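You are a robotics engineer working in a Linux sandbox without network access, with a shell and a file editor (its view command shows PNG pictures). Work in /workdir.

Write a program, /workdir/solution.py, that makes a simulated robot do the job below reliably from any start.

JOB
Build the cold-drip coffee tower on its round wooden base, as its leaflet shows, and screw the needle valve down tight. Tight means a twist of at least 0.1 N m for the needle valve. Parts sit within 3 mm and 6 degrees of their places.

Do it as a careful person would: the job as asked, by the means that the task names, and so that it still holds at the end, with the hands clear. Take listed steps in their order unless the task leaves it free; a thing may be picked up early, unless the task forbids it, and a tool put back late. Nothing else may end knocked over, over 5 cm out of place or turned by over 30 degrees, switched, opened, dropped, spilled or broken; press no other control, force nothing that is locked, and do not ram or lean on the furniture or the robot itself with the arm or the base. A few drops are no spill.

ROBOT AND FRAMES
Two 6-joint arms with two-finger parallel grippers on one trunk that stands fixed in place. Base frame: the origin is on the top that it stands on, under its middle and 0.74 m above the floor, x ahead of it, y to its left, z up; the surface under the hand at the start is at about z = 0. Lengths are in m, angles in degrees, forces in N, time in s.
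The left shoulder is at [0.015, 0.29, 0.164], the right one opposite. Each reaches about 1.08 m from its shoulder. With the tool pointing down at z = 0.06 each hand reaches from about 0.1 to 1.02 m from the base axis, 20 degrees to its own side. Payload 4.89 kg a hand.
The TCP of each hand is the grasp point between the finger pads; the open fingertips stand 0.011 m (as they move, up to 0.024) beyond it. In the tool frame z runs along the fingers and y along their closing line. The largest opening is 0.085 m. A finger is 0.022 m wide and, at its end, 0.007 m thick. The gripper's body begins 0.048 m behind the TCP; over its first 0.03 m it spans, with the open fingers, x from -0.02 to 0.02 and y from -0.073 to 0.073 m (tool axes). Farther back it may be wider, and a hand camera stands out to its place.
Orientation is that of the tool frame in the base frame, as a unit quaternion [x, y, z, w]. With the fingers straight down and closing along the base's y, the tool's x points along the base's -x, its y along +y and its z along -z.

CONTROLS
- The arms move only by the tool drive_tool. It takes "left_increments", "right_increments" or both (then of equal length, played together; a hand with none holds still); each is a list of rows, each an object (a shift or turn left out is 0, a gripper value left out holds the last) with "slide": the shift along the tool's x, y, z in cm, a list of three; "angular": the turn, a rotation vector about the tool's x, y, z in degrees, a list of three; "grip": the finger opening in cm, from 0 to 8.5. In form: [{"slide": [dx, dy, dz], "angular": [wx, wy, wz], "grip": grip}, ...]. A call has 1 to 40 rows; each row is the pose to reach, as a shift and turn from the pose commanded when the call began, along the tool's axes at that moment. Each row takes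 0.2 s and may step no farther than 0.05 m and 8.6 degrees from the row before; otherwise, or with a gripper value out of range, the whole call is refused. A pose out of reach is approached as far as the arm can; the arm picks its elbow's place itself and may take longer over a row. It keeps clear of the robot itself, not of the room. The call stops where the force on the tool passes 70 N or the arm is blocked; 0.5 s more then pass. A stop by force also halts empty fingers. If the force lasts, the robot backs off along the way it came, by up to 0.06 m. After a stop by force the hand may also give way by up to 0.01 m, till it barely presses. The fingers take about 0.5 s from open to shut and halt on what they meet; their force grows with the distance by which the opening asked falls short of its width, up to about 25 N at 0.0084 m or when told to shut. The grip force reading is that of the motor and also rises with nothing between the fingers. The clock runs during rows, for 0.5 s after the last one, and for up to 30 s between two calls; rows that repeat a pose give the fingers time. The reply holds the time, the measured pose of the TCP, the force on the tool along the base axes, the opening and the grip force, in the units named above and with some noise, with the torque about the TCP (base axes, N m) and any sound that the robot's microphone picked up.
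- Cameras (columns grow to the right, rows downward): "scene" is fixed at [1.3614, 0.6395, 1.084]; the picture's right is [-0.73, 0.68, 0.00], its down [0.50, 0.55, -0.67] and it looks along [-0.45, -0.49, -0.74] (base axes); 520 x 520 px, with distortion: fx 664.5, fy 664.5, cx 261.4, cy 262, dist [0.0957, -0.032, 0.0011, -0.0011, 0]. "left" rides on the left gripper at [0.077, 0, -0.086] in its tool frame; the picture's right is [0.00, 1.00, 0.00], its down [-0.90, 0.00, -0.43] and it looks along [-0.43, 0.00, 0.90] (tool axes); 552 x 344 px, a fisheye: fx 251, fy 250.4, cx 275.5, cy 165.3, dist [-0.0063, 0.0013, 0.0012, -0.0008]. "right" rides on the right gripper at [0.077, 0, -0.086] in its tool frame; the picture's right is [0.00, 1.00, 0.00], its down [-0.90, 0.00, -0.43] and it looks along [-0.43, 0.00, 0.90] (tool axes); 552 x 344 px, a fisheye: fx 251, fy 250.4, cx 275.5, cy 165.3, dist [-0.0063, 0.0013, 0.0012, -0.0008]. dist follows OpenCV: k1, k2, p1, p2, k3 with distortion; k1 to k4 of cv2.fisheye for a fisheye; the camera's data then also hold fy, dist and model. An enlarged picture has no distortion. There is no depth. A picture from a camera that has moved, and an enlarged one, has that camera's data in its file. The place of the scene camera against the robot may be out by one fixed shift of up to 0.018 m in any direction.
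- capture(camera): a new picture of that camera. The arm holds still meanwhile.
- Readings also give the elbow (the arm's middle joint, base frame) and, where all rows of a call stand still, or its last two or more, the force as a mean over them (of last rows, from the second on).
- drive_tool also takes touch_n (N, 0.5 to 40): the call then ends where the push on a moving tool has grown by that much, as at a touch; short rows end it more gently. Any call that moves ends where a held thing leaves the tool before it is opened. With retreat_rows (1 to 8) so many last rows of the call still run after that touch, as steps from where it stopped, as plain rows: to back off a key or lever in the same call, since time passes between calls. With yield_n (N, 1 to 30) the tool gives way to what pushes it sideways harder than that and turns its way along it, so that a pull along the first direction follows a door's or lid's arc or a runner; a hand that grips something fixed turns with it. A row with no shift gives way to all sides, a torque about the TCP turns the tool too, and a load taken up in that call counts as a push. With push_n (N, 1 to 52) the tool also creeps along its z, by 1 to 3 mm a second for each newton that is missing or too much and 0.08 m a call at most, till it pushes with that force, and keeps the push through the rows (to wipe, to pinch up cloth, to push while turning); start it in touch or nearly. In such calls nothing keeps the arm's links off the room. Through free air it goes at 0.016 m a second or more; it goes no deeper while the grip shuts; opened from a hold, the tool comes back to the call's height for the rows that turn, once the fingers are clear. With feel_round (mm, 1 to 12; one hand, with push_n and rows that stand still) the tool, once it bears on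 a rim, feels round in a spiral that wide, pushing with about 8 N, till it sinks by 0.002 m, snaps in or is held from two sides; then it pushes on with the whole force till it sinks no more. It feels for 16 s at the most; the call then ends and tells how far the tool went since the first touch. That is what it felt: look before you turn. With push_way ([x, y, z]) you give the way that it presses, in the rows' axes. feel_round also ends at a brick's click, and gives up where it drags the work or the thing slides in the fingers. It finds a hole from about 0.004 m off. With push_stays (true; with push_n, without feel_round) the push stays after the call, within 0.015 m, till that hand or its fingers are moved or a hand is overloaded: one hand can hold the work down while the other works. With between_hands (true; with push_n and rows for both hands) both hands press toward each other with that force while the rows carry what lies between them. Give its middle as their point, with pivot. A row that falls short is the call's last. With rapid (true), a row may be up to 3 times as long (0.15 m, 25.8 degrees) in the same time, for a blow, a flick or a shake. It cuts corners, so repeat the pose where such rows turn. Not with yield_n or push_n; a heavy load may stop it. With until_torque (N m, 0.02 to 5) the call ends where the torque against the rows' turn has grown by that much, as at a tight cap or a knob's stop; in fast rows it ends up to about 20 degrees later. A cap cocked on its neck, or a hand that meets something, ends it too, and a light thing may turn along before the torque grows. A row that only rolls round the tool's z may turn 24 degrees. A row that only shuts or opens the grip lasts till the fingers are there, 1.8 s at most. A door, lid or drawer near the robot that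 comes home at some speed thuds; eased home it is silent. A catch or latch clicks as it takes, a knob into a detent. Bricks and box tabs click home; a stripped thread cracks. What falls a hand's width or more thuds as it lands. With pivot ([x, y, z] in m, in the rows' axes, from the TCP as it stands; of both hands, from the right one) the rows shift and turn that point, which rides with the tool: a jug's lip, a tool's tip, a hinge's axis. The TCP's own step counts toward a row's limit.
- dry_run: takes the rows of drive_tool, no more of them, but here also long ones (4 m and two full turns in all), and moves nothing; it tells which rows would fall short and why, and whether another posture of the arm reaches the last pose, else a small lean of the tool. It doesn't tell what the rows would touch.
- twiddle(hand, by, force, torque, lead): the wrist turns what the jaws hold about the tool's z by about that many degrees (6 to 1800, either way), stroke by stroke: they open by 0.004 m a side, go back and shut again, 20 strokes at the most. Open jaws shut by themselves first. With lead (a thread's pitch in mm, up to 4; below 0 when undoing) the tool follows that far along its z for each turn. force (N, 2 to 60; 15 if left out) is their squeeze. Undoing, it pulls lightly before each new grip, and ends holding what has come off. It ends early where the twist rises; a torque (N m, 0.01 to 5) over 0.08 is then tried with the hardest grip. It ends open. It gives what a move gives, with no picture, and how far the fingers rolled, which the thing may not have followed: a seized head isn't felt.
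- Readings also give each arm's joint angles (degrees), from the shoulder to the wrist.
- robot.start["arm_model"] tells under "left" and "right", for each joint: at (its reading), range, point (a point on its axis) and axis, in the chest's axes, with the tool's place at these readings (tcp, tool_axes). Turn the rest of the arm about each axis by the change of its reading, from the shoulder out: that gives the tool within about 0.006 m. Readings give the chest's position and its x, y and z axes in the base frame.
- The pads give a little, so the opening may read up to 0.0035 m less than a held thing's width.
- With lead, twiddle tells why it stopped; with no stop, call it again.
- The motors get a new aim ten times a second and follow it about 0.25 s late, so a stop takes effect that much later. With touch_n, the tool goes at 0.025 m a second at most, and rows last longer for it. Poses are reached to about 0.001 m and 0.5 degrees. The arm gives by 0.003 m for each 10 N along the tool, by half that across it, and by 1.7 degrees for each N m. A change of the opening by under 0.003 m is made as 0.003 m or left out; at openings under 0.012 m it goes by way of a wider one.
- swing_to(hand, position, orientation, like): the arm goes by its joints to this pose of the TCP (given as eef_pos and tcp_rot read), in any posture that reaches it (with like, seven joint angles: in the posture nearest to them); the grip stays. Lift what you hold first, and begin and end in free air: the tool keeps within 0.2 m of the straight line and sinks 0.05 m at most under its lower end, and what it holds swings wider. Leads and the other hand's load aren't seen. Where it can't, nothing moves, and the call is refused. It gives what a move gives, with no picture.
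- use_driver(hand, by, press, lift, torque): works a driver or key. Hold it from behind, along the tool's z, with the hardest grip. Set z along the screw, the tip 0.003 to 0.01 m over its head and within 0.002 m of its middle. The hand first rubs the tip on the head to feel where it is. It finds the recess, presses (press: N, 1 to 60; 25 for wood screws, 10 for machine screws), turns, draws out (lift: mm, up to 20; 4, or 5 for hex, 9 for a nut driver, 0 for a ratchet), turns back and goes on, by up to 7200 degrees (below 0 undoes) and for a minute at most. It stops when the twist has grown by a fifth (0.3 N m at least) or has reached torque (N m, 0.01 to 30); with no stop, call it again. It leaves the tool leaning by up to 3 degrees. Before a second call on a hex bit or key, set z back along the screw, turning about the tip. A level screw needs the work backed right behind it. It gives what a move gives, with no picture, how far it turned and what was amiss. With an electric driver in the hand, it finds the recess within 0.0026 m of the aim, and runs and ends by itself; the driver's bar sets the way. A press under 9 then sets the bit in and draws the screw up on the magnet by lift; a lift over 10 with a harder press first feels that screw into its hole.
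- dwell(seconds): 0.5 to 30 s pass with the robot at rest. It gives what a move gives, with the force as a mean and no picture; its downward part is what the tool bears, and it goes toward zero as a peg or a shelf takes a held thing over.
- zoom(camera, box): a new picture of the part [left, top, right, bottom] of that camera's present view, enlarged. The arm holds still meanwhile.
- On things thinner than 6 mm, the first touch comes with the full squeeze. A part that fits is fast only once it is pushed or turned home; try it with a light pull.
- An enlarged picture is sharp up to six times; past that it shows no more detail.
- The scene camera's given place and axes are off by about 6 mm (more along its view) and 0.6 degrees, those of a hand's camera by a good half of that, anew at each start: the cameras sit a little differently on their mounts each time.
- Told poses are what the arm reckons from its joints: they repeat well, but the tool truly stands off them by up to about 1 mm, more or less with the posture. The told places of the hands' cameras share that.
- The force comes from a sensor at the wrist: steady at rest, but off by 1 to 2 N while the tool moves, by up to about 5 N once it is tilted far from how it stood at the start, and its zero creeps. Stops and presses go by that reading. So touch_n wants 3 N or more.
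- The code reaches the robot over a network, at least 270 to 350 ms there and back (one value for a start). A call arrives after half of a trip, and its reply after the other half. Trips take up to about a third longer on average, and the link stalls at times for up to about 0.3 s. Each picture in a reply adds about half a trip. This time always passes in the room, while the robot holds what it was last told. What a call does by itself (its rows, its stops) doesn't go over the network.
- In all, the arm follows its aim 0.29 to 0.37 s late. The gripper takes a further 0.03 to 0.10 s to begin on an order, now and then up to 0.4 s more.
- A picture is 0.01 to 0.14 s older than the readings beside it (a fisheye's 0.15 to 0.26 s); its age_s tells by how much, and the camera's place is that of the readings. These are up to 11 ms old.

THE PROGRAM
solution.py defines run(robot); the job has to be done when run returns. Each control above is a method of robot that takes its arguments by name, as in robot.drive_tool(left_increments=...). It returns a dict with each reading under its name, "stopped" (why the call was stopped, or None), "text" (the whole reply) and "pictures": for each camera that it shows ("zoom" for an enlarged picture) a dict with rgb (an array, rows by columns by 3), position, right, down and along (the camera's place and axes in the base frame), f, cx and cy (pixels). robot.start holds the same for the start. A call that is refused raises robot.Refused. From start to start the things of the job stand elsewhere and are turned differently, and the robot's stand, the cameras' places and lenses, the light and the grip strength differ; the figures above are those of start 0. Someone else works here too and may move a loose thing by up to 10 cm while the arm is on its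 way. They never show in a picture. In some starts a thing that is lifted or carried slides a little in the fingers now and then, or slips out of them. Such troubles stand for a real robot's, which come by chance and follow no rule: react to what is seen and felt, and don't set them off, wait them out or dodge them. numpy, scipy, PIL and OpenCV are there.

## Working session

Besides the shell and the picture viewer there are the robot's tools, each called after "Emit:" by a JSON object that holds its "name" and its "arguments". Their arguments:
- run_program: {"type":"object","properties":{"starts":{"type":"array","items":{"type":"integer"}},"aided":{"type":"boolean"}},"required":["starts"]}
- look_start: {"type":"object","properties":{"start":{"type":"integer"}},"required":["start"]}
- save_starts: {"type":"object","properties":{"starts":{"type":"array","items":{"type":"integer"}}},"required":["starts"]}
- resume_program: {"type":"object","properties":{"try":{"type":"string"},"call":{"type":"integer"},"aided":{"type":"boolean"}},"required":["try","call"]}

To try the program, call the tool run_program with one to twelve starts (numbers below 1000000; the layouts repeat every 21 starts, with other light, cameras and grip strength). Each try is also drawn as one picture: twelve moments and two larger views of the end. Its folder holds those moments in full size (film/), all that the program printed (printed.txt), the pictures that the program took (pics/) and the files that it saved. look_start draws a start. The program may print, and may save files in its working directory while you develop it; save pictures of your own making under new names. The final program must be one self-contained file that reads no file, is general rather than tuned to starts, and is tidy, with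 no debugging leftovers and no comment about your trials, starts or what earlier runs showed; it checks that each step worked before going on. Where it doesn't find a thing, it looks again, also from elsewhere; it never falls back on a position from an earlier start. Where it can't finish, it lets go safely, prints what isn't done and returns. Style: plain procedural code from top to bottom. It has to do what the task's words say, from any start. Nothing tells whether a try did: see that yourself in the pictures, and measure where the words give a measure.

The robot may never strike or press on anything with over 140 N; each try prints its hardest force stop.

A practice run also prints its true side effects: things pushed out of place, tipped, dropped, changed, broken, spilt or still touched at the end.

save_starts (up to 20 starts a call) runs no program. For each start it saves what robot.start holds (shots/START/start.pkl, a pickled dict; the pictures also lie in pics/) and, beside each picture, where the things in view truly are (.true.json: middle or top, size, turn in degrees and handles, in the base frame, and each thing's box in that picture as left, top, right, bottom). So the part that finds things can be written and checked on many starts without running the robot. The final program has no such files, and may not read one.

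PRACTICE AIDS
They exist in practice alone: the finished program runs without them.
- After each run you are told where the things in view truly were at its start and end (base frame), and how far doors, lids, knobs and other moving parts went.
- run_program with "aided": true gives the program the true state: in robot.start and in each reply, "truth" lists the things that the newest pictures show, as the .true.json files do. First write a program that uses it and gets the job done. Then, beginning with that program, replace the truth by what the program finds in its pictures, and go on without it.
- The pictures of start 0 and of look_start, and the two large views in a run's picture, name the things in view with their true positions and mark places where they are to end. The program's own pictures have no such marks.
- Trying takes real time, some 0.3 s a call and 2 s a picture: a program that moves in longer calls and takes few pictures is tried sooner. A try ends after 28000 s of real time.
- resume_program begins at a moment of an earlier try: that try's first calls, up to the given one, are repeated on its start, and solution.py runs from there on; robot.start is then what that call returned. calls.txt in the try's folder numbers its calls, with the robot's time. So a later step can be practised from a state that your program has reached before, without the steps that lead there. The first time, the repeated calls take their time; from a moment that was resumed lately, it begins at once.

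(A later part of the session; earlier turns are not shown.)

```bash
cd /workdir; ls; wc -l src/*.py; cat solution.py; cat devrun.py; cat devjob.py
```

```text
__pycache__
dev.py
devjob.py
devrun.py
devvis.py
kin.py
mont.py
pics
py
runs
shots
solution.py
src
start0
tmp
   16 src/a_head.py
   84 src/b_arm.py
   72 src/c_parts.py
  139 src/d_room.py
   90 src/e_move.py
  240 src/f_sight.py
   15 src/g_look.py
  183 src/h_find.py
  115 src/i_plan.py
   61 src/j_survey.py
  234 src/k_act.py
  244 src/l_stage.py
    6 src/m_screw.py
   79 src/n_build.py
 1578 total
import sys; sys.path.insert(0,'/workdir')
from devrun import *
def go(robot):
    job=begin(robot); low=survey(job); keep(low,'low.pkl'); note('plan','surveyed'); print(len(job['things']),'things',len(job['leaflets']),'leaflets')
    learn_mounts(job,low); build(job)
def run(robot):
    quiet(); guarded(go,robot); tail(1)
"""dev wrappers: logging, overlays, checkpoints"""
from devvis import *
import devjob, traceback, os
G=devjob.__dict__; LOG=dict(n=0,calls=0,verbose=True)
def tilt_of(ax): return np.degrees(np.array([ax[0,2],ax[1,2]]))
def fmt(v,k=1): return '['+' '.join(f'{x:.{k}f}' for x in np.ravel(v))+']'
def note(tag,*w):
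    if len(w)==2 and isinstance(w[1],dict) and 'picture' in w[1]:
        t,s=w; LOG['n']+=1; job=LOG['job']
        d=Rotation.from_matrix(s['axes']@t['axes'].T).as_rotvec(degrees=True)
        print(f"  {LOG['n']:03d} {tag} {t['kind']} agree {s['agree']:.2f} view {s['in_view']:.2f} d={fmt((s['foot']-t['foot'])*1000)} rot={fmt(d)} at {fmt(s['foot']*1000)}")
        im=overlay(s['picture'],[s],[o for o in others_than(job,t)],label=False); cv2.putText(im,f"{LOG['n']} {tag} {t['kind']} {s['agree']:.2f}",(4,20),0,0.7,(255,0,0),2)
        cv2.imwrite(f"ov{LOG['n']:03d}.jpg",im[:,:,::-1])
        p={k:v for k,v in s['picture'].items() if k not in('slopes','maps')}; pass
        slim=lambda x:{k:v for k,v in x.items() if k in('kind','foot','axes','holes','block')}
        pickle.dump(dict(tag=tag,picture=p,prior=slim(t),fit=slim(s),others=[slim(o) for o in others_than(job,t)]),open(f"fit{LOG['n']:03d}.pkl",'wb'))
    else:
        out=[]
        for x in w:
            if isinstance(x,dict): out.append(' '.join(f'{k}={v:.3g}' if isinstance(v,(float,np.floating)) else f'{k}={v}' for k,v in x.items() if not isinstance(v,(tuple,list,dict,np.ndarray))))
            elif isinstance(x,np.ndarray): out.append(fmt(x))
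            elif isinstance(x,float): out.append(f'{x:.4g}')
            else: out.append(str(x))
        print(('' if tag=='plan' else '  ')+tag,*out)
        if tag=='plan': save(LOG['job'])
def save(job):
    pickle.dump({k:v for k,v in job.items() if k!='robot'},open(f"job{LOG['calls']:04d}.pkl",'wb')); print('   @call',LOG['calls'],'t',job['now'].get('time'))
def watch(job,r):
    T=r.get('truth')
    if not T: return
    old=LOG.setdefault('truth',{}); now={}
    for t in T: now.setdefault(t['name'],[]).append(np.array(t['centre']))
    held=[t['kind'] for t in job['held'].values() if t is not None]
    for name,L in now.items():
        for c in L:
            if name in old and min(np.linalg.norm(c-o) for o in old[name])>0.004 and NAMES[name] not in held:
                print(f"  TRUTH @{LOG['calls']} {NAMES[name]} now at {fmt(c*1000,0)}"); old[name].append(c)
        if name not in old: old[name]=L
_ask=G['ask']
def ask(job,control,**a):
    r=_ask(job,control,**a); LOG['calls']+=1; LOG['job']=job
    watch(job,r)
    ex=[l for l in r['text'].split('\n') if l and not l.startswith(('left_','right_','chest','time','left joints','right joints','hardest press','stops so far'))] if control!='zoom' else []
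    h='left' if 'left_increments' in a else 'right' if 'right_increments' in a else a.get('hand') or LOG.get('h'); LOG['h']=h
    opts={k:v for k,v in a.items() if not k.endswith('increments')}
    rows=a.get(f'{h}_increments',[])
    if control!='zoom' and (ex or opts or (len(rows)==1 and 'grip' in rows[0])):
        print(f"      {LOG['calls']} {control[:5]} {h[0]} {' '.join(opts)} z={r[h+'_eef_pos'][2]*1000:.1f} F={fmt(r[h+'_contact_force'])} M={fmt(r[h+'_moment'],2)} w={r[h+'_grip_width']*1000:.1f} g={r[h+'_gripper_force']:.0f}",' | '.join(ex)[:200])
    return r
G['note']=note; G['ask']=ask
def guarded(f,*a):
    try: f(*a)
    except Exception as e:
        traceback.print_exc(limit=-2,file=sys.stdout)
def quiet():
    """print goes to log.txt; only the tail is shown"""
    sys.stdout=open('log.txt','w',buffering=1)
def tail(n=3):
    sys.stdout.close(); sys.stdout=sys.__stdout__; print(''.join(l[:150].rstrip()+'\n' for l in open('log.txt').readlines()[-n:]))
def begin(robot):
    job=new_job(robot); LOG['job']=job; pickle.dump(robot.start.get('truth'),open('truth.pkl','wb')); watch(job,robot.start); return job
def keep(pictures,name):
    pickle.dump([{k:v for k,v in p.items() if k not in('slopes','maps','table')} for p in pictures],open(name,'wb'))
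def resume(robot,path):
    job=pickle.load(open(path,'rb')); job['robot']=robot; LOG['calls']=int(path[-8:-4]); LOG['job']=job
    robot.start.setdefault('pictures',{})
    for h,c in pickle.load(open('/workdir/shots/0/start.pkl','rb'))['pictures'].items(): robot.start['pictures'].setdefault(h,c)
    return job
import sys; sys.path.insert(0,'/workdir')
from dev import np,cv2,json,pickle,time,project,ray,onz,tri,load
import glob
for _f in sorted(glob.glob('/workdir/src/[a-y]_*.py')): exec(compile(open(_f).read(),_f,'exec'))
NAMES={'tower base':'base','tower post':'post','brass finial':'finial','tower ring':'ring','small carafe':'carafe','drip funnel':'funnel','amber coffee chamber':'chamber','stemmed filter':'filter'}
def leaflets(dx,dy,cold=(0.477,0.15,0)):
    return [dict(ridge=(0.597+dx,-0.31+dy),facing=180,width=0.42),dict(ridge=(0.597+dx,0.635+dy),facing=180,width=0.42),dict(ridge=(cold[0]+dx,cold[1]+dy),facing=cold[2],width=0.42),dict(ridge=(0.49+dx,-0.75+dy),facing=0,width=0.36)]
def truth_things(truth):
    return [dict(kind=NAMES[t['name']],foot=np.array([*t['centre'][:2],t['foot_top_z'][0]]),axes=turned(t['yaw']+90),yaw=t['yaw']) for t in truth]
def add(job,kind,x,y,z=0):
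    job['things'].append(dict(kind=kind,foot=np.array([x,y,z]),axes=np.eye(3))); return job['things'][-1]
def of(job,kind): return [t for t in job['things'] if t['kind']==kind]
def rep(job,h,r,tag=''):
    p,R=tcp(job,h); a=job['aim'][h]
    ex=[l for l in r['text'].split('\n') if not l.startswith(('left_','right_','chest','time','left joints','right joints'))]
    print(f"{tag} t={r.get('time')} {h[0]} p={p} e={((p-a[0])*1000).round(1)} {Rotation.from_matrix(R@a[1].T).as_rotvec(degrees=True).round(1)} F={r.get(h+'_contact_force')} M={r.get(h+'_moment')} w={r.get(h+'_grip_width')} gf={r.get(h+'_gripper_force')} {ex}")
def zoom_at(job,name,P,rad):
    if name=='scene': c=job['robot'].start['pictures']['scene'] if 'sc' not in job else job['sc']; W=H=520
    else:
        p,R=tcp(job,name); W,H=552,344
        c=dict(position=p+R@CAMERA_IN_TOOL,right=R@[0,1,0],down=R@[-0.902,0,-0.4317],along=R@[-0.4317,0,0.902],f=251.,cx=275.5,cy=165.3,model='fisheye',dist=[0,0,0,0])
    uv=project(c,P)[0]; h=c['f']*rad/np.linalg.norm(np.array(P)-c['position'])
    r=ask(job,'zoom',camera=name,box=[float(max(0,uv[0]-h)),float(max(0,uv[1]-h)),float(min(W,uv[0]+h)),float(min(H,uv[1]+h))])
    job['truth']=r.get('truth'); return r['pictures']['zoom']
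def best_pose(job,hands,P,opening,skip,leans=np.arange(-50,51,5),heads=np.arange(0,360,10),extra=None,back=0.0,prefer=0.0003):
    best=(-9,)
    H,L=[a.ravel() for a in np.meshgrid(heads,leans)]; R=tool_axes(H,L)
    for h in hands:
        q=joints_for(h,P-back*R[:,:,2],R); ok=~np.isnan(q).any(1)
        if not ok.any(): continue
        a,n,t=clearances(job,h,q[ok],gripper_balls(opening),skip)
        sc=np.minimum(np.minimum(a,0.02),np.minimum(n*2,0.02))-prefer*abs(L[ok])/10-(t<0.001)
        i=sc.argmax()
        if sc[i]>best[0]: best=(sc[i],h,H[ok][i],L[ok][i],a[i],n[i],t[i],q[ok][i].round())
    return best
def start0(robot):
    job=new_job(robot); job['things']=truth_things(robot.start['truth']); job['leaflets']=leaflets(0,0,(0.47,0.15,0))
    add(job,'lid',0.8164,-0.337); add(job,'needle',0.730,-0.151,0.005); add(job,'sieve',0.9345,-0.214); add(job,'vessel',0.733,-0.441)
    job['blocks']=[dict(foot=np.array([0.71,-0.235,0]),axes=np.eye(3),block=(0.095,0.215,0.025))]
    return job
def park0(job,h): return travel(job,h,np.array([0.45,0.62*SIDE[h],0.42]),tool_axes(0,0))
def grab(job,t,z,opening,hands=SIDE,close=0.0,P=None,up=0.06,**kw):
    P=t['foot']+[0,0,z] if P is None else P
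    b=best_pose(job,hands,P,opening,[t],**kw); print(t['kind'],b); h=b[1]; R=tool_axes(b[2],b[3])
    P=P-kw.get('back',0)*R[:,2]
    if np.linalg.norm(tcp(job,OTHER[h])[0]-[0.45,-0.62*SIDE[h],0.42])>0.01: park(job,OTHER[h])
    rep(job,h,travel(job,h,P+[0,0,up],R,grip=opening),'above')
    zoom_at(job,h,t['foot']+[0,0,z],0.05)
    rep(job,h,slide(job,h,P,step=0.015),'down'); rep(job,h,set_grip(job,h,close),'shut')
    p,R=tcp(job,h); t['in_hand']=(R.T@(t['foot']-p),R.T@t['axes']); job['held'][h]=t
    rep(job,h,slide(job,h,P+[0,0,up],step=0.015),'lift')
    return h,P,R
```

```bash
cd /workdir; cat src/a_head.py src/b_arm.py src/c_parts.py
```

```text
import cv2
import numpy as np
from scipy import ndimage
from scipy.optimize import least_squares
from scipy.sparse.csgraph import dijkstra
from scipy.spatial.transform import Rotation

MM = 0.001
UP = np.array([0.0, 0.0, 1.0])
SIDE = {"left": 1.0, "right": -1.0}
OTHER = {"left": "right", "right": "left"}


class Trouble(Exception):
    """A step cannot be finished."""


# ---------------------------------------------------------------- the arms

JOINT_LIMITS = np.array([[-100, 100], [-60, 105], [14, 155], [-60, 265], [15, 165], [-172, 172]], float)
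CAMERA_IN_TOOL = np.array([0.077, 0.0, -0.086])


def tool_axes(heading, lean):
    """Tool orientations with a level closing line: the camera stands opposite to the heading,
    and the fingers lean toward the heading (degrees)."""
    heading, lean = np.broadcast_arrays(heading, lean)
    angles = np.stack([heading, 180.0 - lean], -1)
    return Rotation.from_euler("ZY", angles, degrees=True).as_matrix()


def joints_for(hand, p, axes):
    """Joint angles (degrees) for TCP poses, elbow up; NaN where a pose is out of reach."""
    p, axes = np.atleast_2d(p), np.reshape(axes, (-1, 3, 3))
    s, x, z = SIDE[hand], axes[:, :, 0], axes[:, :, 2]
    d = p - 0.242 * z - [0.06, 0.42 * s, 0.164]
    turn = np.arctan2(d[:, 1], d[:, 0]) + s * np.arcsin(np.minimum(0.134 / np.hypot(d[:, 0], d[:, 1]), 1))
    out = np.c_[np.cos(turn), np.sin(turn), 0 * turn]
    pitch = np.arctan2(-(z * out).sum(1), -z[:, 2])
    link = np.cos(pitch)[:, None] * out - np.sin(pitch)[:, None] * UP
    r, h = ((d - 0.1 * link) * out).sum(1), (d - 0.1 * link)[:, 2]
    bend = np.arccos(np.clip((r * r + h * h - 0.425**2 - 0.392**2) / (2 * 0.425 * 0.392), -1, 1))
    lift = np.arctan2(r, h) - np.arctan2(0.392 * np.sin(bend), 0.425 + 0.392 * np.cos(bend))
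    swing = np.pi / 2 + np.arcsin(np.clip(s * (z * np.cross(UP, out)).sum(1), -1, 1))
    roll = -s * np.arctan2((np.cross(-link, x) * z).sum(1), (-link * x).sum(1))
    q = np.degrees(np.c_[-s * turn, lift, bend, lift + bend - pitch, swing, roll])
    q[:, 3] = (q[:, 3] + 76) % 360 - 76
    q[((q < JOINT_LIMITS[:, 0]) | (q > JOINT_LIMITS[:, 1])).any(1)] = np.nan
    return q


def arm_at(hand, q):
    """TCP places, tool axes, and the balls (middles, radii) that wrap the arm's links."""
    s, a = SIDE[hand], np.radians(np.atleast_2d(q))[:, :, None]
    out = np.cos(a[:, 0]) * [1, 0, 0] - s * np.sin(a[:, 0]) * [0, 1, 0]
    inward = -s * np.cross(UP, out)
    foot = np.array([0.06, 0.42 * s, 0.164]) + 0.007 * inward
    elbow = foot + 0.425 * (np.sin(a[:, 1]) * out + np.cos(a[:, 1]) * UP)
    wrist = elbow + 0.392 * (np.sin(a[:, 1] + a[:, 2]) * out + np.cos(a[:, 1] + a[:, 2]) * UP)
    pitch = a[:, 1] + a[:, 2] - a[:, 3]
    link = np.cos(pitch) * out - np.sin(pitch) * UP
    z = -np.sin(a[:, 4]) * (np.sin(pitch) * out + np.cos(pitch) * UP) + np.cos(a[:, 4]) * inward
    x = -np.cos(a[:, 5]) * link + s * np.sin(a[:, 5]) * np.cross(z, link)
    second = wrist + 0.127 * inward
    third = second + 0.1 * link
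    tubes = [(0.6 * elbow + 0.4 * foot + 0.131 * inward, elbow + 0.131 * inward, np.linspace(0.075, 0.088, 6)),
             (elbow + 0.1 * inward, elbow + 0.03 * inward, np.linspace(0.08, 0.065, 3)),
             (elbow, wrist, np.interp(np.linspace(0, 392, 28), [73, 102, 116, 275, 350, 392], [62, 45, 39, 39, 55, 66]) * MM),
             (wrist + 0.025 * inward, second, np.linspace(0.06, 0.046, 6)),
             (second - 0.02 * link, third, np.full(6, 0.046)),
             (third - 0.02 * z, third + 0.12 * z, np.linspace(0.048, 0.042, 8))]
    middles = [u[:, None] + (v - u)[:, None] * np.linspace(0, 1, len(r))[:, None] for u, v, r in tubes]
    radii = np.concatenate([r for _, _, r in tubes])
    return third + 0.242 * z, np.stack([x, np.cross(z, x), z], -1), np.concatenate(middles, 1), radii


def fingertip(opening):
    """How far the fingertips stand beyond the TCP."""
    return np.sqrt(0.0575**2 - (opening / 2 - 0.0057)**2) - 0.033


def gripper_balls(opening):
    """Balls (x, y, z, radius in the tool frame) that wrap the fingers, the gripper's body and the camera."""
    y, tip = opening / 2, fingertip(opening)
    swing = np.arctan2(0.037, 0.044) - np.arcsin((y - 0.0057) / 0.0575)
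    knuckle = np.array([0.0306 + 0.0317 * np.cos(swing - 0.119), -0.0835 + 0.0317 * np.sin(swing - 0.119)])
    side = [(x, y + 0.004, tip - d, 0.004) for x in (-0.007, 0, 0.007) for d in (0.004, 0.012, 0.02, 0.028, 0.036)]
    side += [(x, y + d, tip, 0) for x in (-0.011, 0.011) for d in (0, 0.007)]
    for x in (-1, 1):
        side += [(0.002 * x, y + 0.008, tip - 0.022, 0.006), (0.004 * x, y + 0.011, tip - 0.034, 0.008)]
        for t in (0, 0.5, 1):
            side.append((0.012 * x, (1 - t) * (y + 0.0075) + t * 0.0132, (1 - t) * (tip - 0.0445) - t * 0.0775, 0.008))
        for t in (0, 0.33, 0.67, 1):
            side.append((0.004 * x, *((1 - t) * np.array([y + 0.0255, tip - 0.051]) + t * knuckle), 0.011))
    side += [(0, 0.016, -0.069, 0.021), (0, 0.035, -0.085, 0.018), (0.083, 0.009, -0.1, 0.024)]
    side = np.array(side)
    body = [(0, 0, -0.097, 0.037), (0, 0, -0.12, 0.039), (0.055, 0, -0.115, 0.02)]
    body += [(-0.05, 0, z, 0.02) for z in (-0.069, -0.085, -0.1)]
    return np.vstack([side, side * [1, -1, 1, 1], body])


# ---------------------------------------------------------------- the parts

# Each part is turned from a profile: (radius, height) in mm, from its foot up the outside and down the inside.
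PROFILES = {
    "base": [(0, 0), (68.5, 0), (70, 1.5), (70, 18.5), (68.5, 20), (38.3, 20), (36.8, 18.5), (36.8, 17), (0, 17)],
    "ring": [(24.5, 0), (66.5, 0), (68, 1.5), (68, 18.5), (66.5, 20), (24.5, 20), (23.2, 18.5), (23.2, 1.5)],
    "post": [(0, 0), (4, 0), (5, 1), (5, 9.5), (6.5, 9.5), (7.5, 10.5), (7.5, 103.5), (6.5, 104.5), (5, 104.5), (5, 113), (4, 114), (0, 114)],
    "carafe": [(0, 0), (33, 0), (36, 3), (36, 23), (23, 55), (23, 72), (20, 72), (20, 55), (33, 23), (33, 3), (0, 3)],
    "funnel": [(3.7, 0), (17.2, 0), (19.2, 2), (19.2, 7), (27, 7), (27, 16), (26, 17), (7.5, 13), (3.7, 7)],
    "chamber": [(2, 0), (20.7, 0), (22.25, 1.5), (22.25, 28), (27.5, 28), (27.5, 66), (25, 66), (25, 34), (19.7, 28), (19.7, 2.5), (2, 2.5)],
    "filter": [(0, 0), (17.5, 0), (18.5, 1), (18.5, 3.5), (17.8, 4.2), (2, 4.2), (2, 42), (6.3, 42), (6.3, 52.5), (4.8, 54), (0, 54)],
    "sieve": [(0, 0), (23, 0), (24.5, 1.5), (24.5, 5), (27.5, 5), (27.5, 8), (27, 8.5), (6, 8.5), (6, 20.5), (4.5, 22), (0, 22)],
    "finial": [(0, 0), (4, 0), (5, 1), (5, 10), (8, 10), (9, 11), (9, 22), (7.4, 25.5), (0, 27)],
    "vessel": [(3, 0), (20.7, 0), (22.25, 1.5), (22.25, 24.4), (29.5, 24.4), (29.5, 77), (27, 77), (27, 30), (19.7, 24), (19.7, 3), (7.5, 3), (7.5, 16), (6.5, 16), (3, 13)],
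    "lid": [(3.8, 0), (24.8, 0), (26.3, 1.5), (26.3, 6), (29.3, 6), (29.3, 15.5), (27.8, 17), (5.3, 17), (3.8, 15.5)],
    "needle": [(0, 0), (2, 0), (3, 1), (3, 77), (11.1, 77), (11.1, 89), (10.1, 90), (0, 90)],
}
# The corners of each profile that show as edges even where they are not its outline.
CREASES = {"base": [4, 5, 7], "ring": [4, 5, 6], "post": [9, 10], "carafe": [5, 6], "funnel": [], "chamber": [5, 6], "filter": [7, 9],
           "sieve": [7, 8], "finial": [7], "vessel": [5, 6, 11, 13], "lid": [6, 7, 8], "needle": [6]}
# The three post holes of the base and of a ring, in the part's frame.
HOLES = 0.054 * np.array([[np.cos(a), np.sin(a), 0] for a in np.radians([0, 120, 240])])
HOLE_RADIUS = 0.0056
GLASS = ("carafe", "chamber", "vessel")


def distance_table(profile):
    """The signed distance to a profile for each half millimetre of radius and height, from 10 mm under its foot."""
    inside = np.zeros((540, 340), np.uint8)
    cv2.fillPoly(inside, [np.round((np.array(profile) + [0, 10]) * 64).astype(np.int32)], 1, shift=4)
    return (ndimage.distance_transform_edt(1 - inside) - ndimage.distance_transform_edt(inside))[::2, ::2] / 4 * MM


DISTANCES = {kind: distance_table(profile) for kind, profile in PROFILES.items()}
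RADIUS = {kind: max(r for r, _ in profile) * MM for kind, profile in PROFILES.items()}
HEIGHT = {kind: max(z for _, z in profile) * MM for kind, profile in PROFILES.items()}

# Where on a part (radius, height) its colour shows, and the limits of that colour against the table's:
# the logarithms of brightness, of red over green and of green over blue.
WHITE = ((0.0, 1.0), (-0.14, 0.06), (-0.15, 0.1))
COLOURS = {
    "base": ((20, 17), ((-0.4, 0.8), (-0.14, 0.4), (0.05, 0.6))), "ring": ((40, 20), ((-1.0, 0.35), (0.04, 0.6), (0.0, 0.6))),
    "post": ((3, 95), ((-1.0, 0.6), (-0.1, 0.5), (0.15, 1.3))), "carafe": ((14, 40), ((-0.2, 0.5), (-0.1, 0.03), (-0.08, 0.06))),
    "funnel": ((18, 14), WHITE), "chamber": ((14, 40), ((-0.8, 0.25), (0.05, 0.5), (0.14, 1.3))),
    "filter": ((11, 4), WHITE), "sieve": ((21, 8), ((-0.2, 0.9), *WHITE[1:])),
    "finial": ((4, 20), ((-0.8, 0.4), (-0.12, 0.4), (0.55, 3.0))), "vessel": ((17, 45), ((-0.7, 0.3), (-0.5, -0.04), (-0.5, -0.03))),
    "lid": ((17, 17), ((0.0, 0.8), (-0.14, 0.3), (-0.04, 0.45))), "needle": ((6, 90), ((-0.8, 0.4), (-0.12, 0.4), (0.4, 3.0))),
}
COUNTS = {"base": 1, "ring": 2, "carafe": 1, "funnel": 1, "chamber": 1, "filter": 1, "sieve": 1, "vessel": 1, "lid": 1, "finial": 3}
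# The rack's size, the places of the posts and of the needle in it, and how high their feet stand there.
RACK = np.array([0.092, 0.214, 0.0225])
RACK_PLACES = [("post", -0.023, 0.042 * k, 0.013) for k in range(-2, 3)] + [("post", 0.023, 0.042, 0.013), ("needle", 0.023, 0.084, 0.005)]
LEAFLET_HEIGHT, LEAFLET_LEAN, LEAFLET_FOOT = 0.259, 0.149, 0.195
RADIUS["leaflet"], HEIGHT["leaflet"] = 0.21, LEAFLET_HEIGHT
# The least share of a part's edges that must agree with a picture.
LEAST = {"base": 0.4, "ring": 0.38, "post": 0.35, "carafe": 0.42, "funnel": 0.5, "chamber": 0.36, "filter": 0.42, "sieve": 0.4,
         "finial": 0.42, "vessel": 0.36, "lid": 0.4, "needle": 0.38}
# Parts that may lie on their side: the height of the foot's middle then, and how the axis rises (degrees).
LYING = {"finial": (0.009, 0), "post": (0.0075, 0), "needle": (0.003, 6), "filter": (0.0178, -13.5),
         "vessel": (0.0295, 0), "chamber": (0.0275, 0), "carafe": (0.036, 0)}
# Where a part is pinched: its width there, the lowest height on its axis that the pads cover, the lowest height
# that a pad's corner may reach, and how much higher it can still be held (all in mm).
GRIPS = {"carafe": (46, 56.5, 0, 6), "funnel": (54, 6.5, 2, 3.5), "post": (15, 80, 0, 10), "ring": (47.5, 3, 2.5, 4), "chamber": (55, 45, 0, 10),
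         "filter": (12.6, 42, 0, 3), "sieve": (12, 10, 10, 2.5), "finial": (18, 12, 11.7, 2.5), "vessel": (59, 55, 0, 11),
         "lid": (58.6, 7.2, 2, 2), "needle": (22.2, 78.5, 78.5, 2), "base": (33, 3, 2.5, 4)}
# The order of the leaflet: what comes next, the height of its foot over the base's foot, and how deep it goes in (mm).
STEPS = [("carafe", 17, 3), ("funnel", 82, 7), *[("post", 10.5, 9.5)] * 3, ("ring", 115, 9.5), ("chamber", 107, 28), ("filter", 109.5, 63.5),
         ("sieve", 168, 5), *[("post", 125.5, 9.5)] * 3, ("ring", 230, 9.5), *[("finial", 240, 10)] * 3, ("vessel", 225.6, 24.4),
         ("lid", 296.6, 6), ("needle", 241, 73)]
# Parts that may be let go some way (mm) over their seats, since they slide home by themselves.
SHORTS = {"filter": (0, 7, 14, 21), "finial": (0, 4), "post": (0, 4)}
```

```bash
cd /workdir; cat src/d_room.py src/e_move.py
```

```text
# ---------------------------------------------------------------- keeping clear

def turned(angle):
    """The turn about the vertical by so many degrees."""
    return Rotation.from_euler("z", angle, degrees=True).as_matrix()


def leaflet_gap(leaflet, points):
    """Distance to the wedge that a standing leaflet and its props fill."""
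    local = (points - leaflet["foot"] - 0.006 * UP) @ leaflet["axes"]
    across = np.inf
    for foot in (LEAFLET_LEAN, LEAFLET_LEAN - LEAFLET_FOOT):
        slope = np.array([foot, -LEAFLET_HEIGHT]) / np.hypot(foot, LEAFLET_HEIGHT)
        x, z = local[..., 0], local[..., 2] - LEAFLET_HEIGHT
        along = np.maximum(x * slope[0] + z * slope[1], 0)
        across = np.minimum(across, np.hypot(x - along * slope[0], z - along * slope[1]))
    depth = -z / LEAFLET_HEIGHT
    inside = (x < depth * LEAFLET_LEAN) & (x > depth * (LEAFLET_LEAN - LEAFLET_FOOT))
    return np.hypot(np.where(inside, 0, across), np.maximum(abs(local[..., 1]) - RADIUS["leaflet"], 0))


def thing_gap(thing, points):
    """Distance to a part, or to a block such as the rack."""
    local = (points - thing["foot"]) @ thing["axes"]
    if "block" in thing:
        beyond = abs(local - [0, 0, thing["block"][2] / 2]) - np.array(thing["block"]) / 2
        return np.linalg.norm(np.maximum(beyond, 0), axis=-1) + np.minimum(beyond.max(-1), 0)
    table = DISTANCES[thing["kind"]]
    r, z = np.hypot(local[..., 0], local[..., 1]) * 2000, local[..., 2] * 2000 + 20
    column, row = np.minimum(r, table.shape[1] - 1), np.clip(z, 0, table.shape[0] - 1)
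    return table[(row + 0.5).astype(int), (column + 0.5).astype(int)] + np.hypot(r - column, z - row) / 2000 * 0.8


def held_balls(kind, foot, axes):
    """Points (as balls of no radius) on the outside of a part that has this pose in the tool frame."""
    profile, points = np.array(PROFILES[kind]) * MM, []
    for a, b in zip(profile, profile[1:]):
        if b[1] > a[1] + 0.003 or a[1] == b[1] == 0:
            for r, z in np.linspace(b, a, 1 if a[1] == b[1] else 2 + int((b[1] - a[1]) / 0.022)):
                around = np.linspace(0, 2 * np.pi, int(np.clip(r / 0.002, 5, 24)), endpoint=False)
                points.append(np.c_[r * np.cos(around), r * np.sin(around), z + 0 * around])
    points = np.vstack(points) @ axes.T + foot
    return np.c_[points, np.zeros(len(points))]


def balls_gap(things, points, radii):
    """For each pose, the least distance from its balls to the things."""
    least = np.full(len(points), 1.0)
    low, high = points.min(1) - 0.16, points.max(1) + 0.16
    for thing in things:
        reach = max(thing["block"]) / 2 if "block" in thing else 0
        near = ((thing["foot"] + reach > low) & (thing["foot"] - reach < high)).all(1)
        if near.any():
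            least[near] = np.minimum(least[near], (thing_gap(thing, points[near]) - radii).min(1))
    return least


def is_held(job, thing):
    return any(thing is held for held in job["held"].values())


def parking(hand):
    """The pose in which a hand is out of the other's way."""
    return np.array([0.42, 0.62 * SIDE[hand], 0.46]), tool_axes(0, 0)


def clearances(job, hand, q, balls, skip=(), parked=True):
    """For each posture: the arm's and the hand's distance to everything, and the hand's to the table."""
    p, axes, links, radii = arm_at(hand, q)
    tool = p[:, None] + balls[:, :3] @ axes.transpose(0, 2, 1)
    things = [t for t in job["things"] + job["blocks"] + job["fences"] if not (is_held(job, t) or t.get("lost") or any(t is s for s in skip))]
    arm = np.minimum(balls_gap(things, links[:, 24:], radii[24:]), (links[..., 2] - radii).min(1))
    near = balls_gap(things, tool, balls[:, 3])
    for leaflet in job["leaflets"]:
        arm = np.minimum(arm, (leaflet_gap(leaflet, links) - radii).min(1))
        near = np.minimum(near, (leaflet_gap(leaflet, tool[:, ::3]) - balls[::3, 3]).min(1) - 0.005)
    other_p, _, other_links, _ = arm_at(OTHER[hand], joints_for(OTHER[hand], *parking(OTHER[hand])) if parked else posture(job, OTHER[hand]))
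    ours, theirs = np.concatenate([links[:, ::4], p[:, None]], 1), np.vstack([other_links[0, ::4], other_p])
    arm = np.minimum(arm, np.sqrt(((ours**2).sum(-1)[..., None] - 2 * ours @ theirs.T + (theirs**2).sum(1)).min((1, 2))) - 0.16)
    return arm, near, (tool[..., 2] - balls[:, 3]).min(1)


def hand_balls(job, hand, opening=None):
    """Balls round the hand and what it holds."""
    balls = gripper_balls(job["now"][hand + "_grip_width"] if opening is None else opening)
    held = job["held"][hand]
    return balls if held is None else np.vstack([balls, held_balls(held["kind"], *held["in_hand"])])


def posture(job, hand):
    return np.delete(np.array(job["now"][hand + "_joint angles"], float), 2)


def between(a, b, step=2.0):
    """Postures along the straight way from one to another."""
    count = int(np.max(abs(b - a) * [1.5, 1.5, 1, 0.6, 0.6, 0.25]) / step) + 2
    return a + (b - a) * np.linspace(0, 1, count)[:, None]


def find_route(job, hand, goal, balls):
    """Postures to pass through on a clear way to the goal, or None."""
    start, weights = posture(job, hand), np.array([1.0, 1.0, 0.7, 0.4, 0.4, 0.2])
    room = lambda q: np.min(clearances(job, hand, q, balls, parked=False), 0)
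    ends = np.array([start, goal])
    at_ends = room(ends)

    def is_clear(a, b):
        q = between(a, b)
        away = np.linalg.norm((q[:, None] - ends) * weights, axis=-1)
        return (room(q) >= np.minimum(0.03, (at_ends - 0.003 + 0.0015 * away).min(1))).all()

    if is_clear(start, goal):
        return [start, goal]
    random = np.random.default_rng(0)
    for spread in (0.5, 1.0, 2.0):
        share = np.clip(random.uniform(-0.3, 1.3, (150, 1)), 0, 1)
        nodes = start + share * (goal - start) + spread * random.normal([0, -14, 0, -8, 0, 0], [4, 8, 10, 14, 7, 20], (150, 6))
        nodes = np.clip(nodes, JOINT_LIMITS[:, 0] + [0, 0, 10, 0, 15, 0], JOINT_LIMITS[:, 1] - [0, 0, 0, 0, 15, 0])
        nodes = np.vstack([ends, nodes[room(nodes) > 0.035]])
        cost = np.linalg.norm((nodes[:, None] - nodes) * weights, axis=-1) + 3
        cost[0, 1] = cost[1, 0] = 0
        passed = set()
        for _ in range(120):
            _, before = dijkstra(cost, indices=1, return_predecessors=True)
            if before[0] < 0:
                break
            way = [0]
            while way[-1] != 1:
                way.append(before[way[-1]])
            for a, b in zip(way, way[1:]):
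                if (a, b) not in passed and not is_clear(nodes[a], nodes[b]):
                    cost[a, b] = cost[b, a] = 0
                    break
                passed.add((a, b))
            else:
                return list(nodes[way])
    return None


# ---------------------------------------------------------------- moving

def ask(job, control, **arguments):
    """Call one of the robot's controls, keep its readings, and follow what the hands hold."""
    try:
        reply = getattr(job["robot"], control)(**arguments)
    except job["robot"].Refused as refusal:
        raise Trouble(f"the robot has refused a call: {refusal}")
    job["now"].update({k: v for k, v in reply.items() if k.startswith(("left_", "right_", "time"))})
    for hand, held in job["held"].items():
        if held is not None:
            p, axes = tcp(job, hand)
            held["foot"], held["axes"] = p + axes @ held["in_hand"][0], axes @ held["in_hand"][1]
            if job["now"][hand + "_grip_width"] < 0.003:
                held["lost"], job["held"][hand], job["aim"][hand] = True, None, (p, axes)
                raise Trouble(f"the {held['kind']} has slipped out of the fingers")
    return reply


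def tcp(job, hand):
    """The measured place and axes of a hand."""
    now = job["now"]
    return np.array(now[hand + "_eef_pos"]), Rotation.from_quat(now[hand + "_tcp_rot"]).as_matrix()


def angle_between(a, b):
    """The angle (degrees) between two orientations."""
    return np.degrees(np.arccos(np.clip((np.sum(a * b, (-2, -1)) - 1) / 2, -1, 1)))


def play(job, hand, poses, grip=None, **options):
    """Drive through TCP poses, one row each; ends early where the robot stops."""
    for first in range(0, len(poses), 40):
        p0, axes0 = job["aim"][hand]
        rows = [{"slide": (100 * (p - p0) @ axes0).tolist(),
                 "angular": Rotation.from_matrix(axes0.T @ axes).as_rotvec(degrees=True).tolist()}
                for p, axes in poses[first:first + 40]]
        if grip is not None:
            rows[0]["grip"] = float(np.clip(100 * grip, 0, 8.5))
        reply = ask(job, "drive_tool", **{hand + "_increments": rows}, **options)
        job["aim"][hand] = poses[first:first + 40][-1]
        if "out of reach" in reply["text"]:
            reply["stopped"] = reply["stopped"] or "out of reach"
        if reply["stopped"] or "push_n" in options or "yield_n" in options:
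            job["aim"][hand] = tcp(job, hand)
            if reply["stopped"]:
                break
    return reply


def straight(start, goal, step=0.03):
    """TCP poses along a straight line, the start left out."""
    (p0, axes0), (p1, axes1) = start, goal
    turn = Rotation.from_matrix(axes0.T @ axes1).as_rotvec()
    count = int(max(np.linalg.norm(p1 - p0) / step, np.degrees(np.linalg.norm(turn)) / 7) + 0.999) or 1
    return [(p0 + (p1 - p0) * t, axes0 @ Rotation.from_rotvec(turn * t).as_matrix()) for t in np.arange(1, count + 1) / count]


def slide(job, hand, p, axes=None, step=0.03, rest=0, **options):
    """Move the TCP in a straight line."""
    poses = straight(job["aim"][hand], (np.array(p, float), job["aim"][hand][1] if axes is None else axes), step)
    return play(job, hand, poses + poses[-1:] * rest, **options)


def set_grip(job, hand, opening):
    return play(job, hand, [job["aim"][hand]], grip=opening)


def travel(job, hand, p, axes, grip=None):
    """Take a hand to a pose by a way that is clear of everything known."""
    goal, job["goal"] = joints_for(hand, p, axes)[0], (hand, p, axes)
    balls = hand_balls(job, hand)
    if grip is not None:
        balls = np.vstack([balls, gripper_balls(grip)])
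    route = None if np.isnan(goal).any() else find_route(job, hand, goal, balls)
    if route is None:
        raise Trouble(f"no clear way for the {hand} hand")
    q = np.vstack([between(a, b, 0.25) for a, b in zip(route, route[1:])])
    places, turns = arm_at(hand, q)[:2]
    length = np.r_[0, np.cumsum(np.maximum(np.linalg.norm(np.diff(places, axis=0), axis=1) / 0.042,
                                           angle_between(turns[1:], turns[:-1]) / 7.4))]
    count = int(length[-1]) + 2
    pace = np.cumsum(np.r_[0.6, np.ones(count - 2), 0.4])
    picks = np.searchsorted(length, pace / pace[-1] * length[-1])[:-1]
    reply = play(job, hand, [(places[k], turns[k]) for k in picks] + [(np.array(p, float), axes)] * 2, grip=grip)
    if reply["stopped"]:
        raise Trouble(f"the {hand} arm was stopped on its way")
    return reply
```

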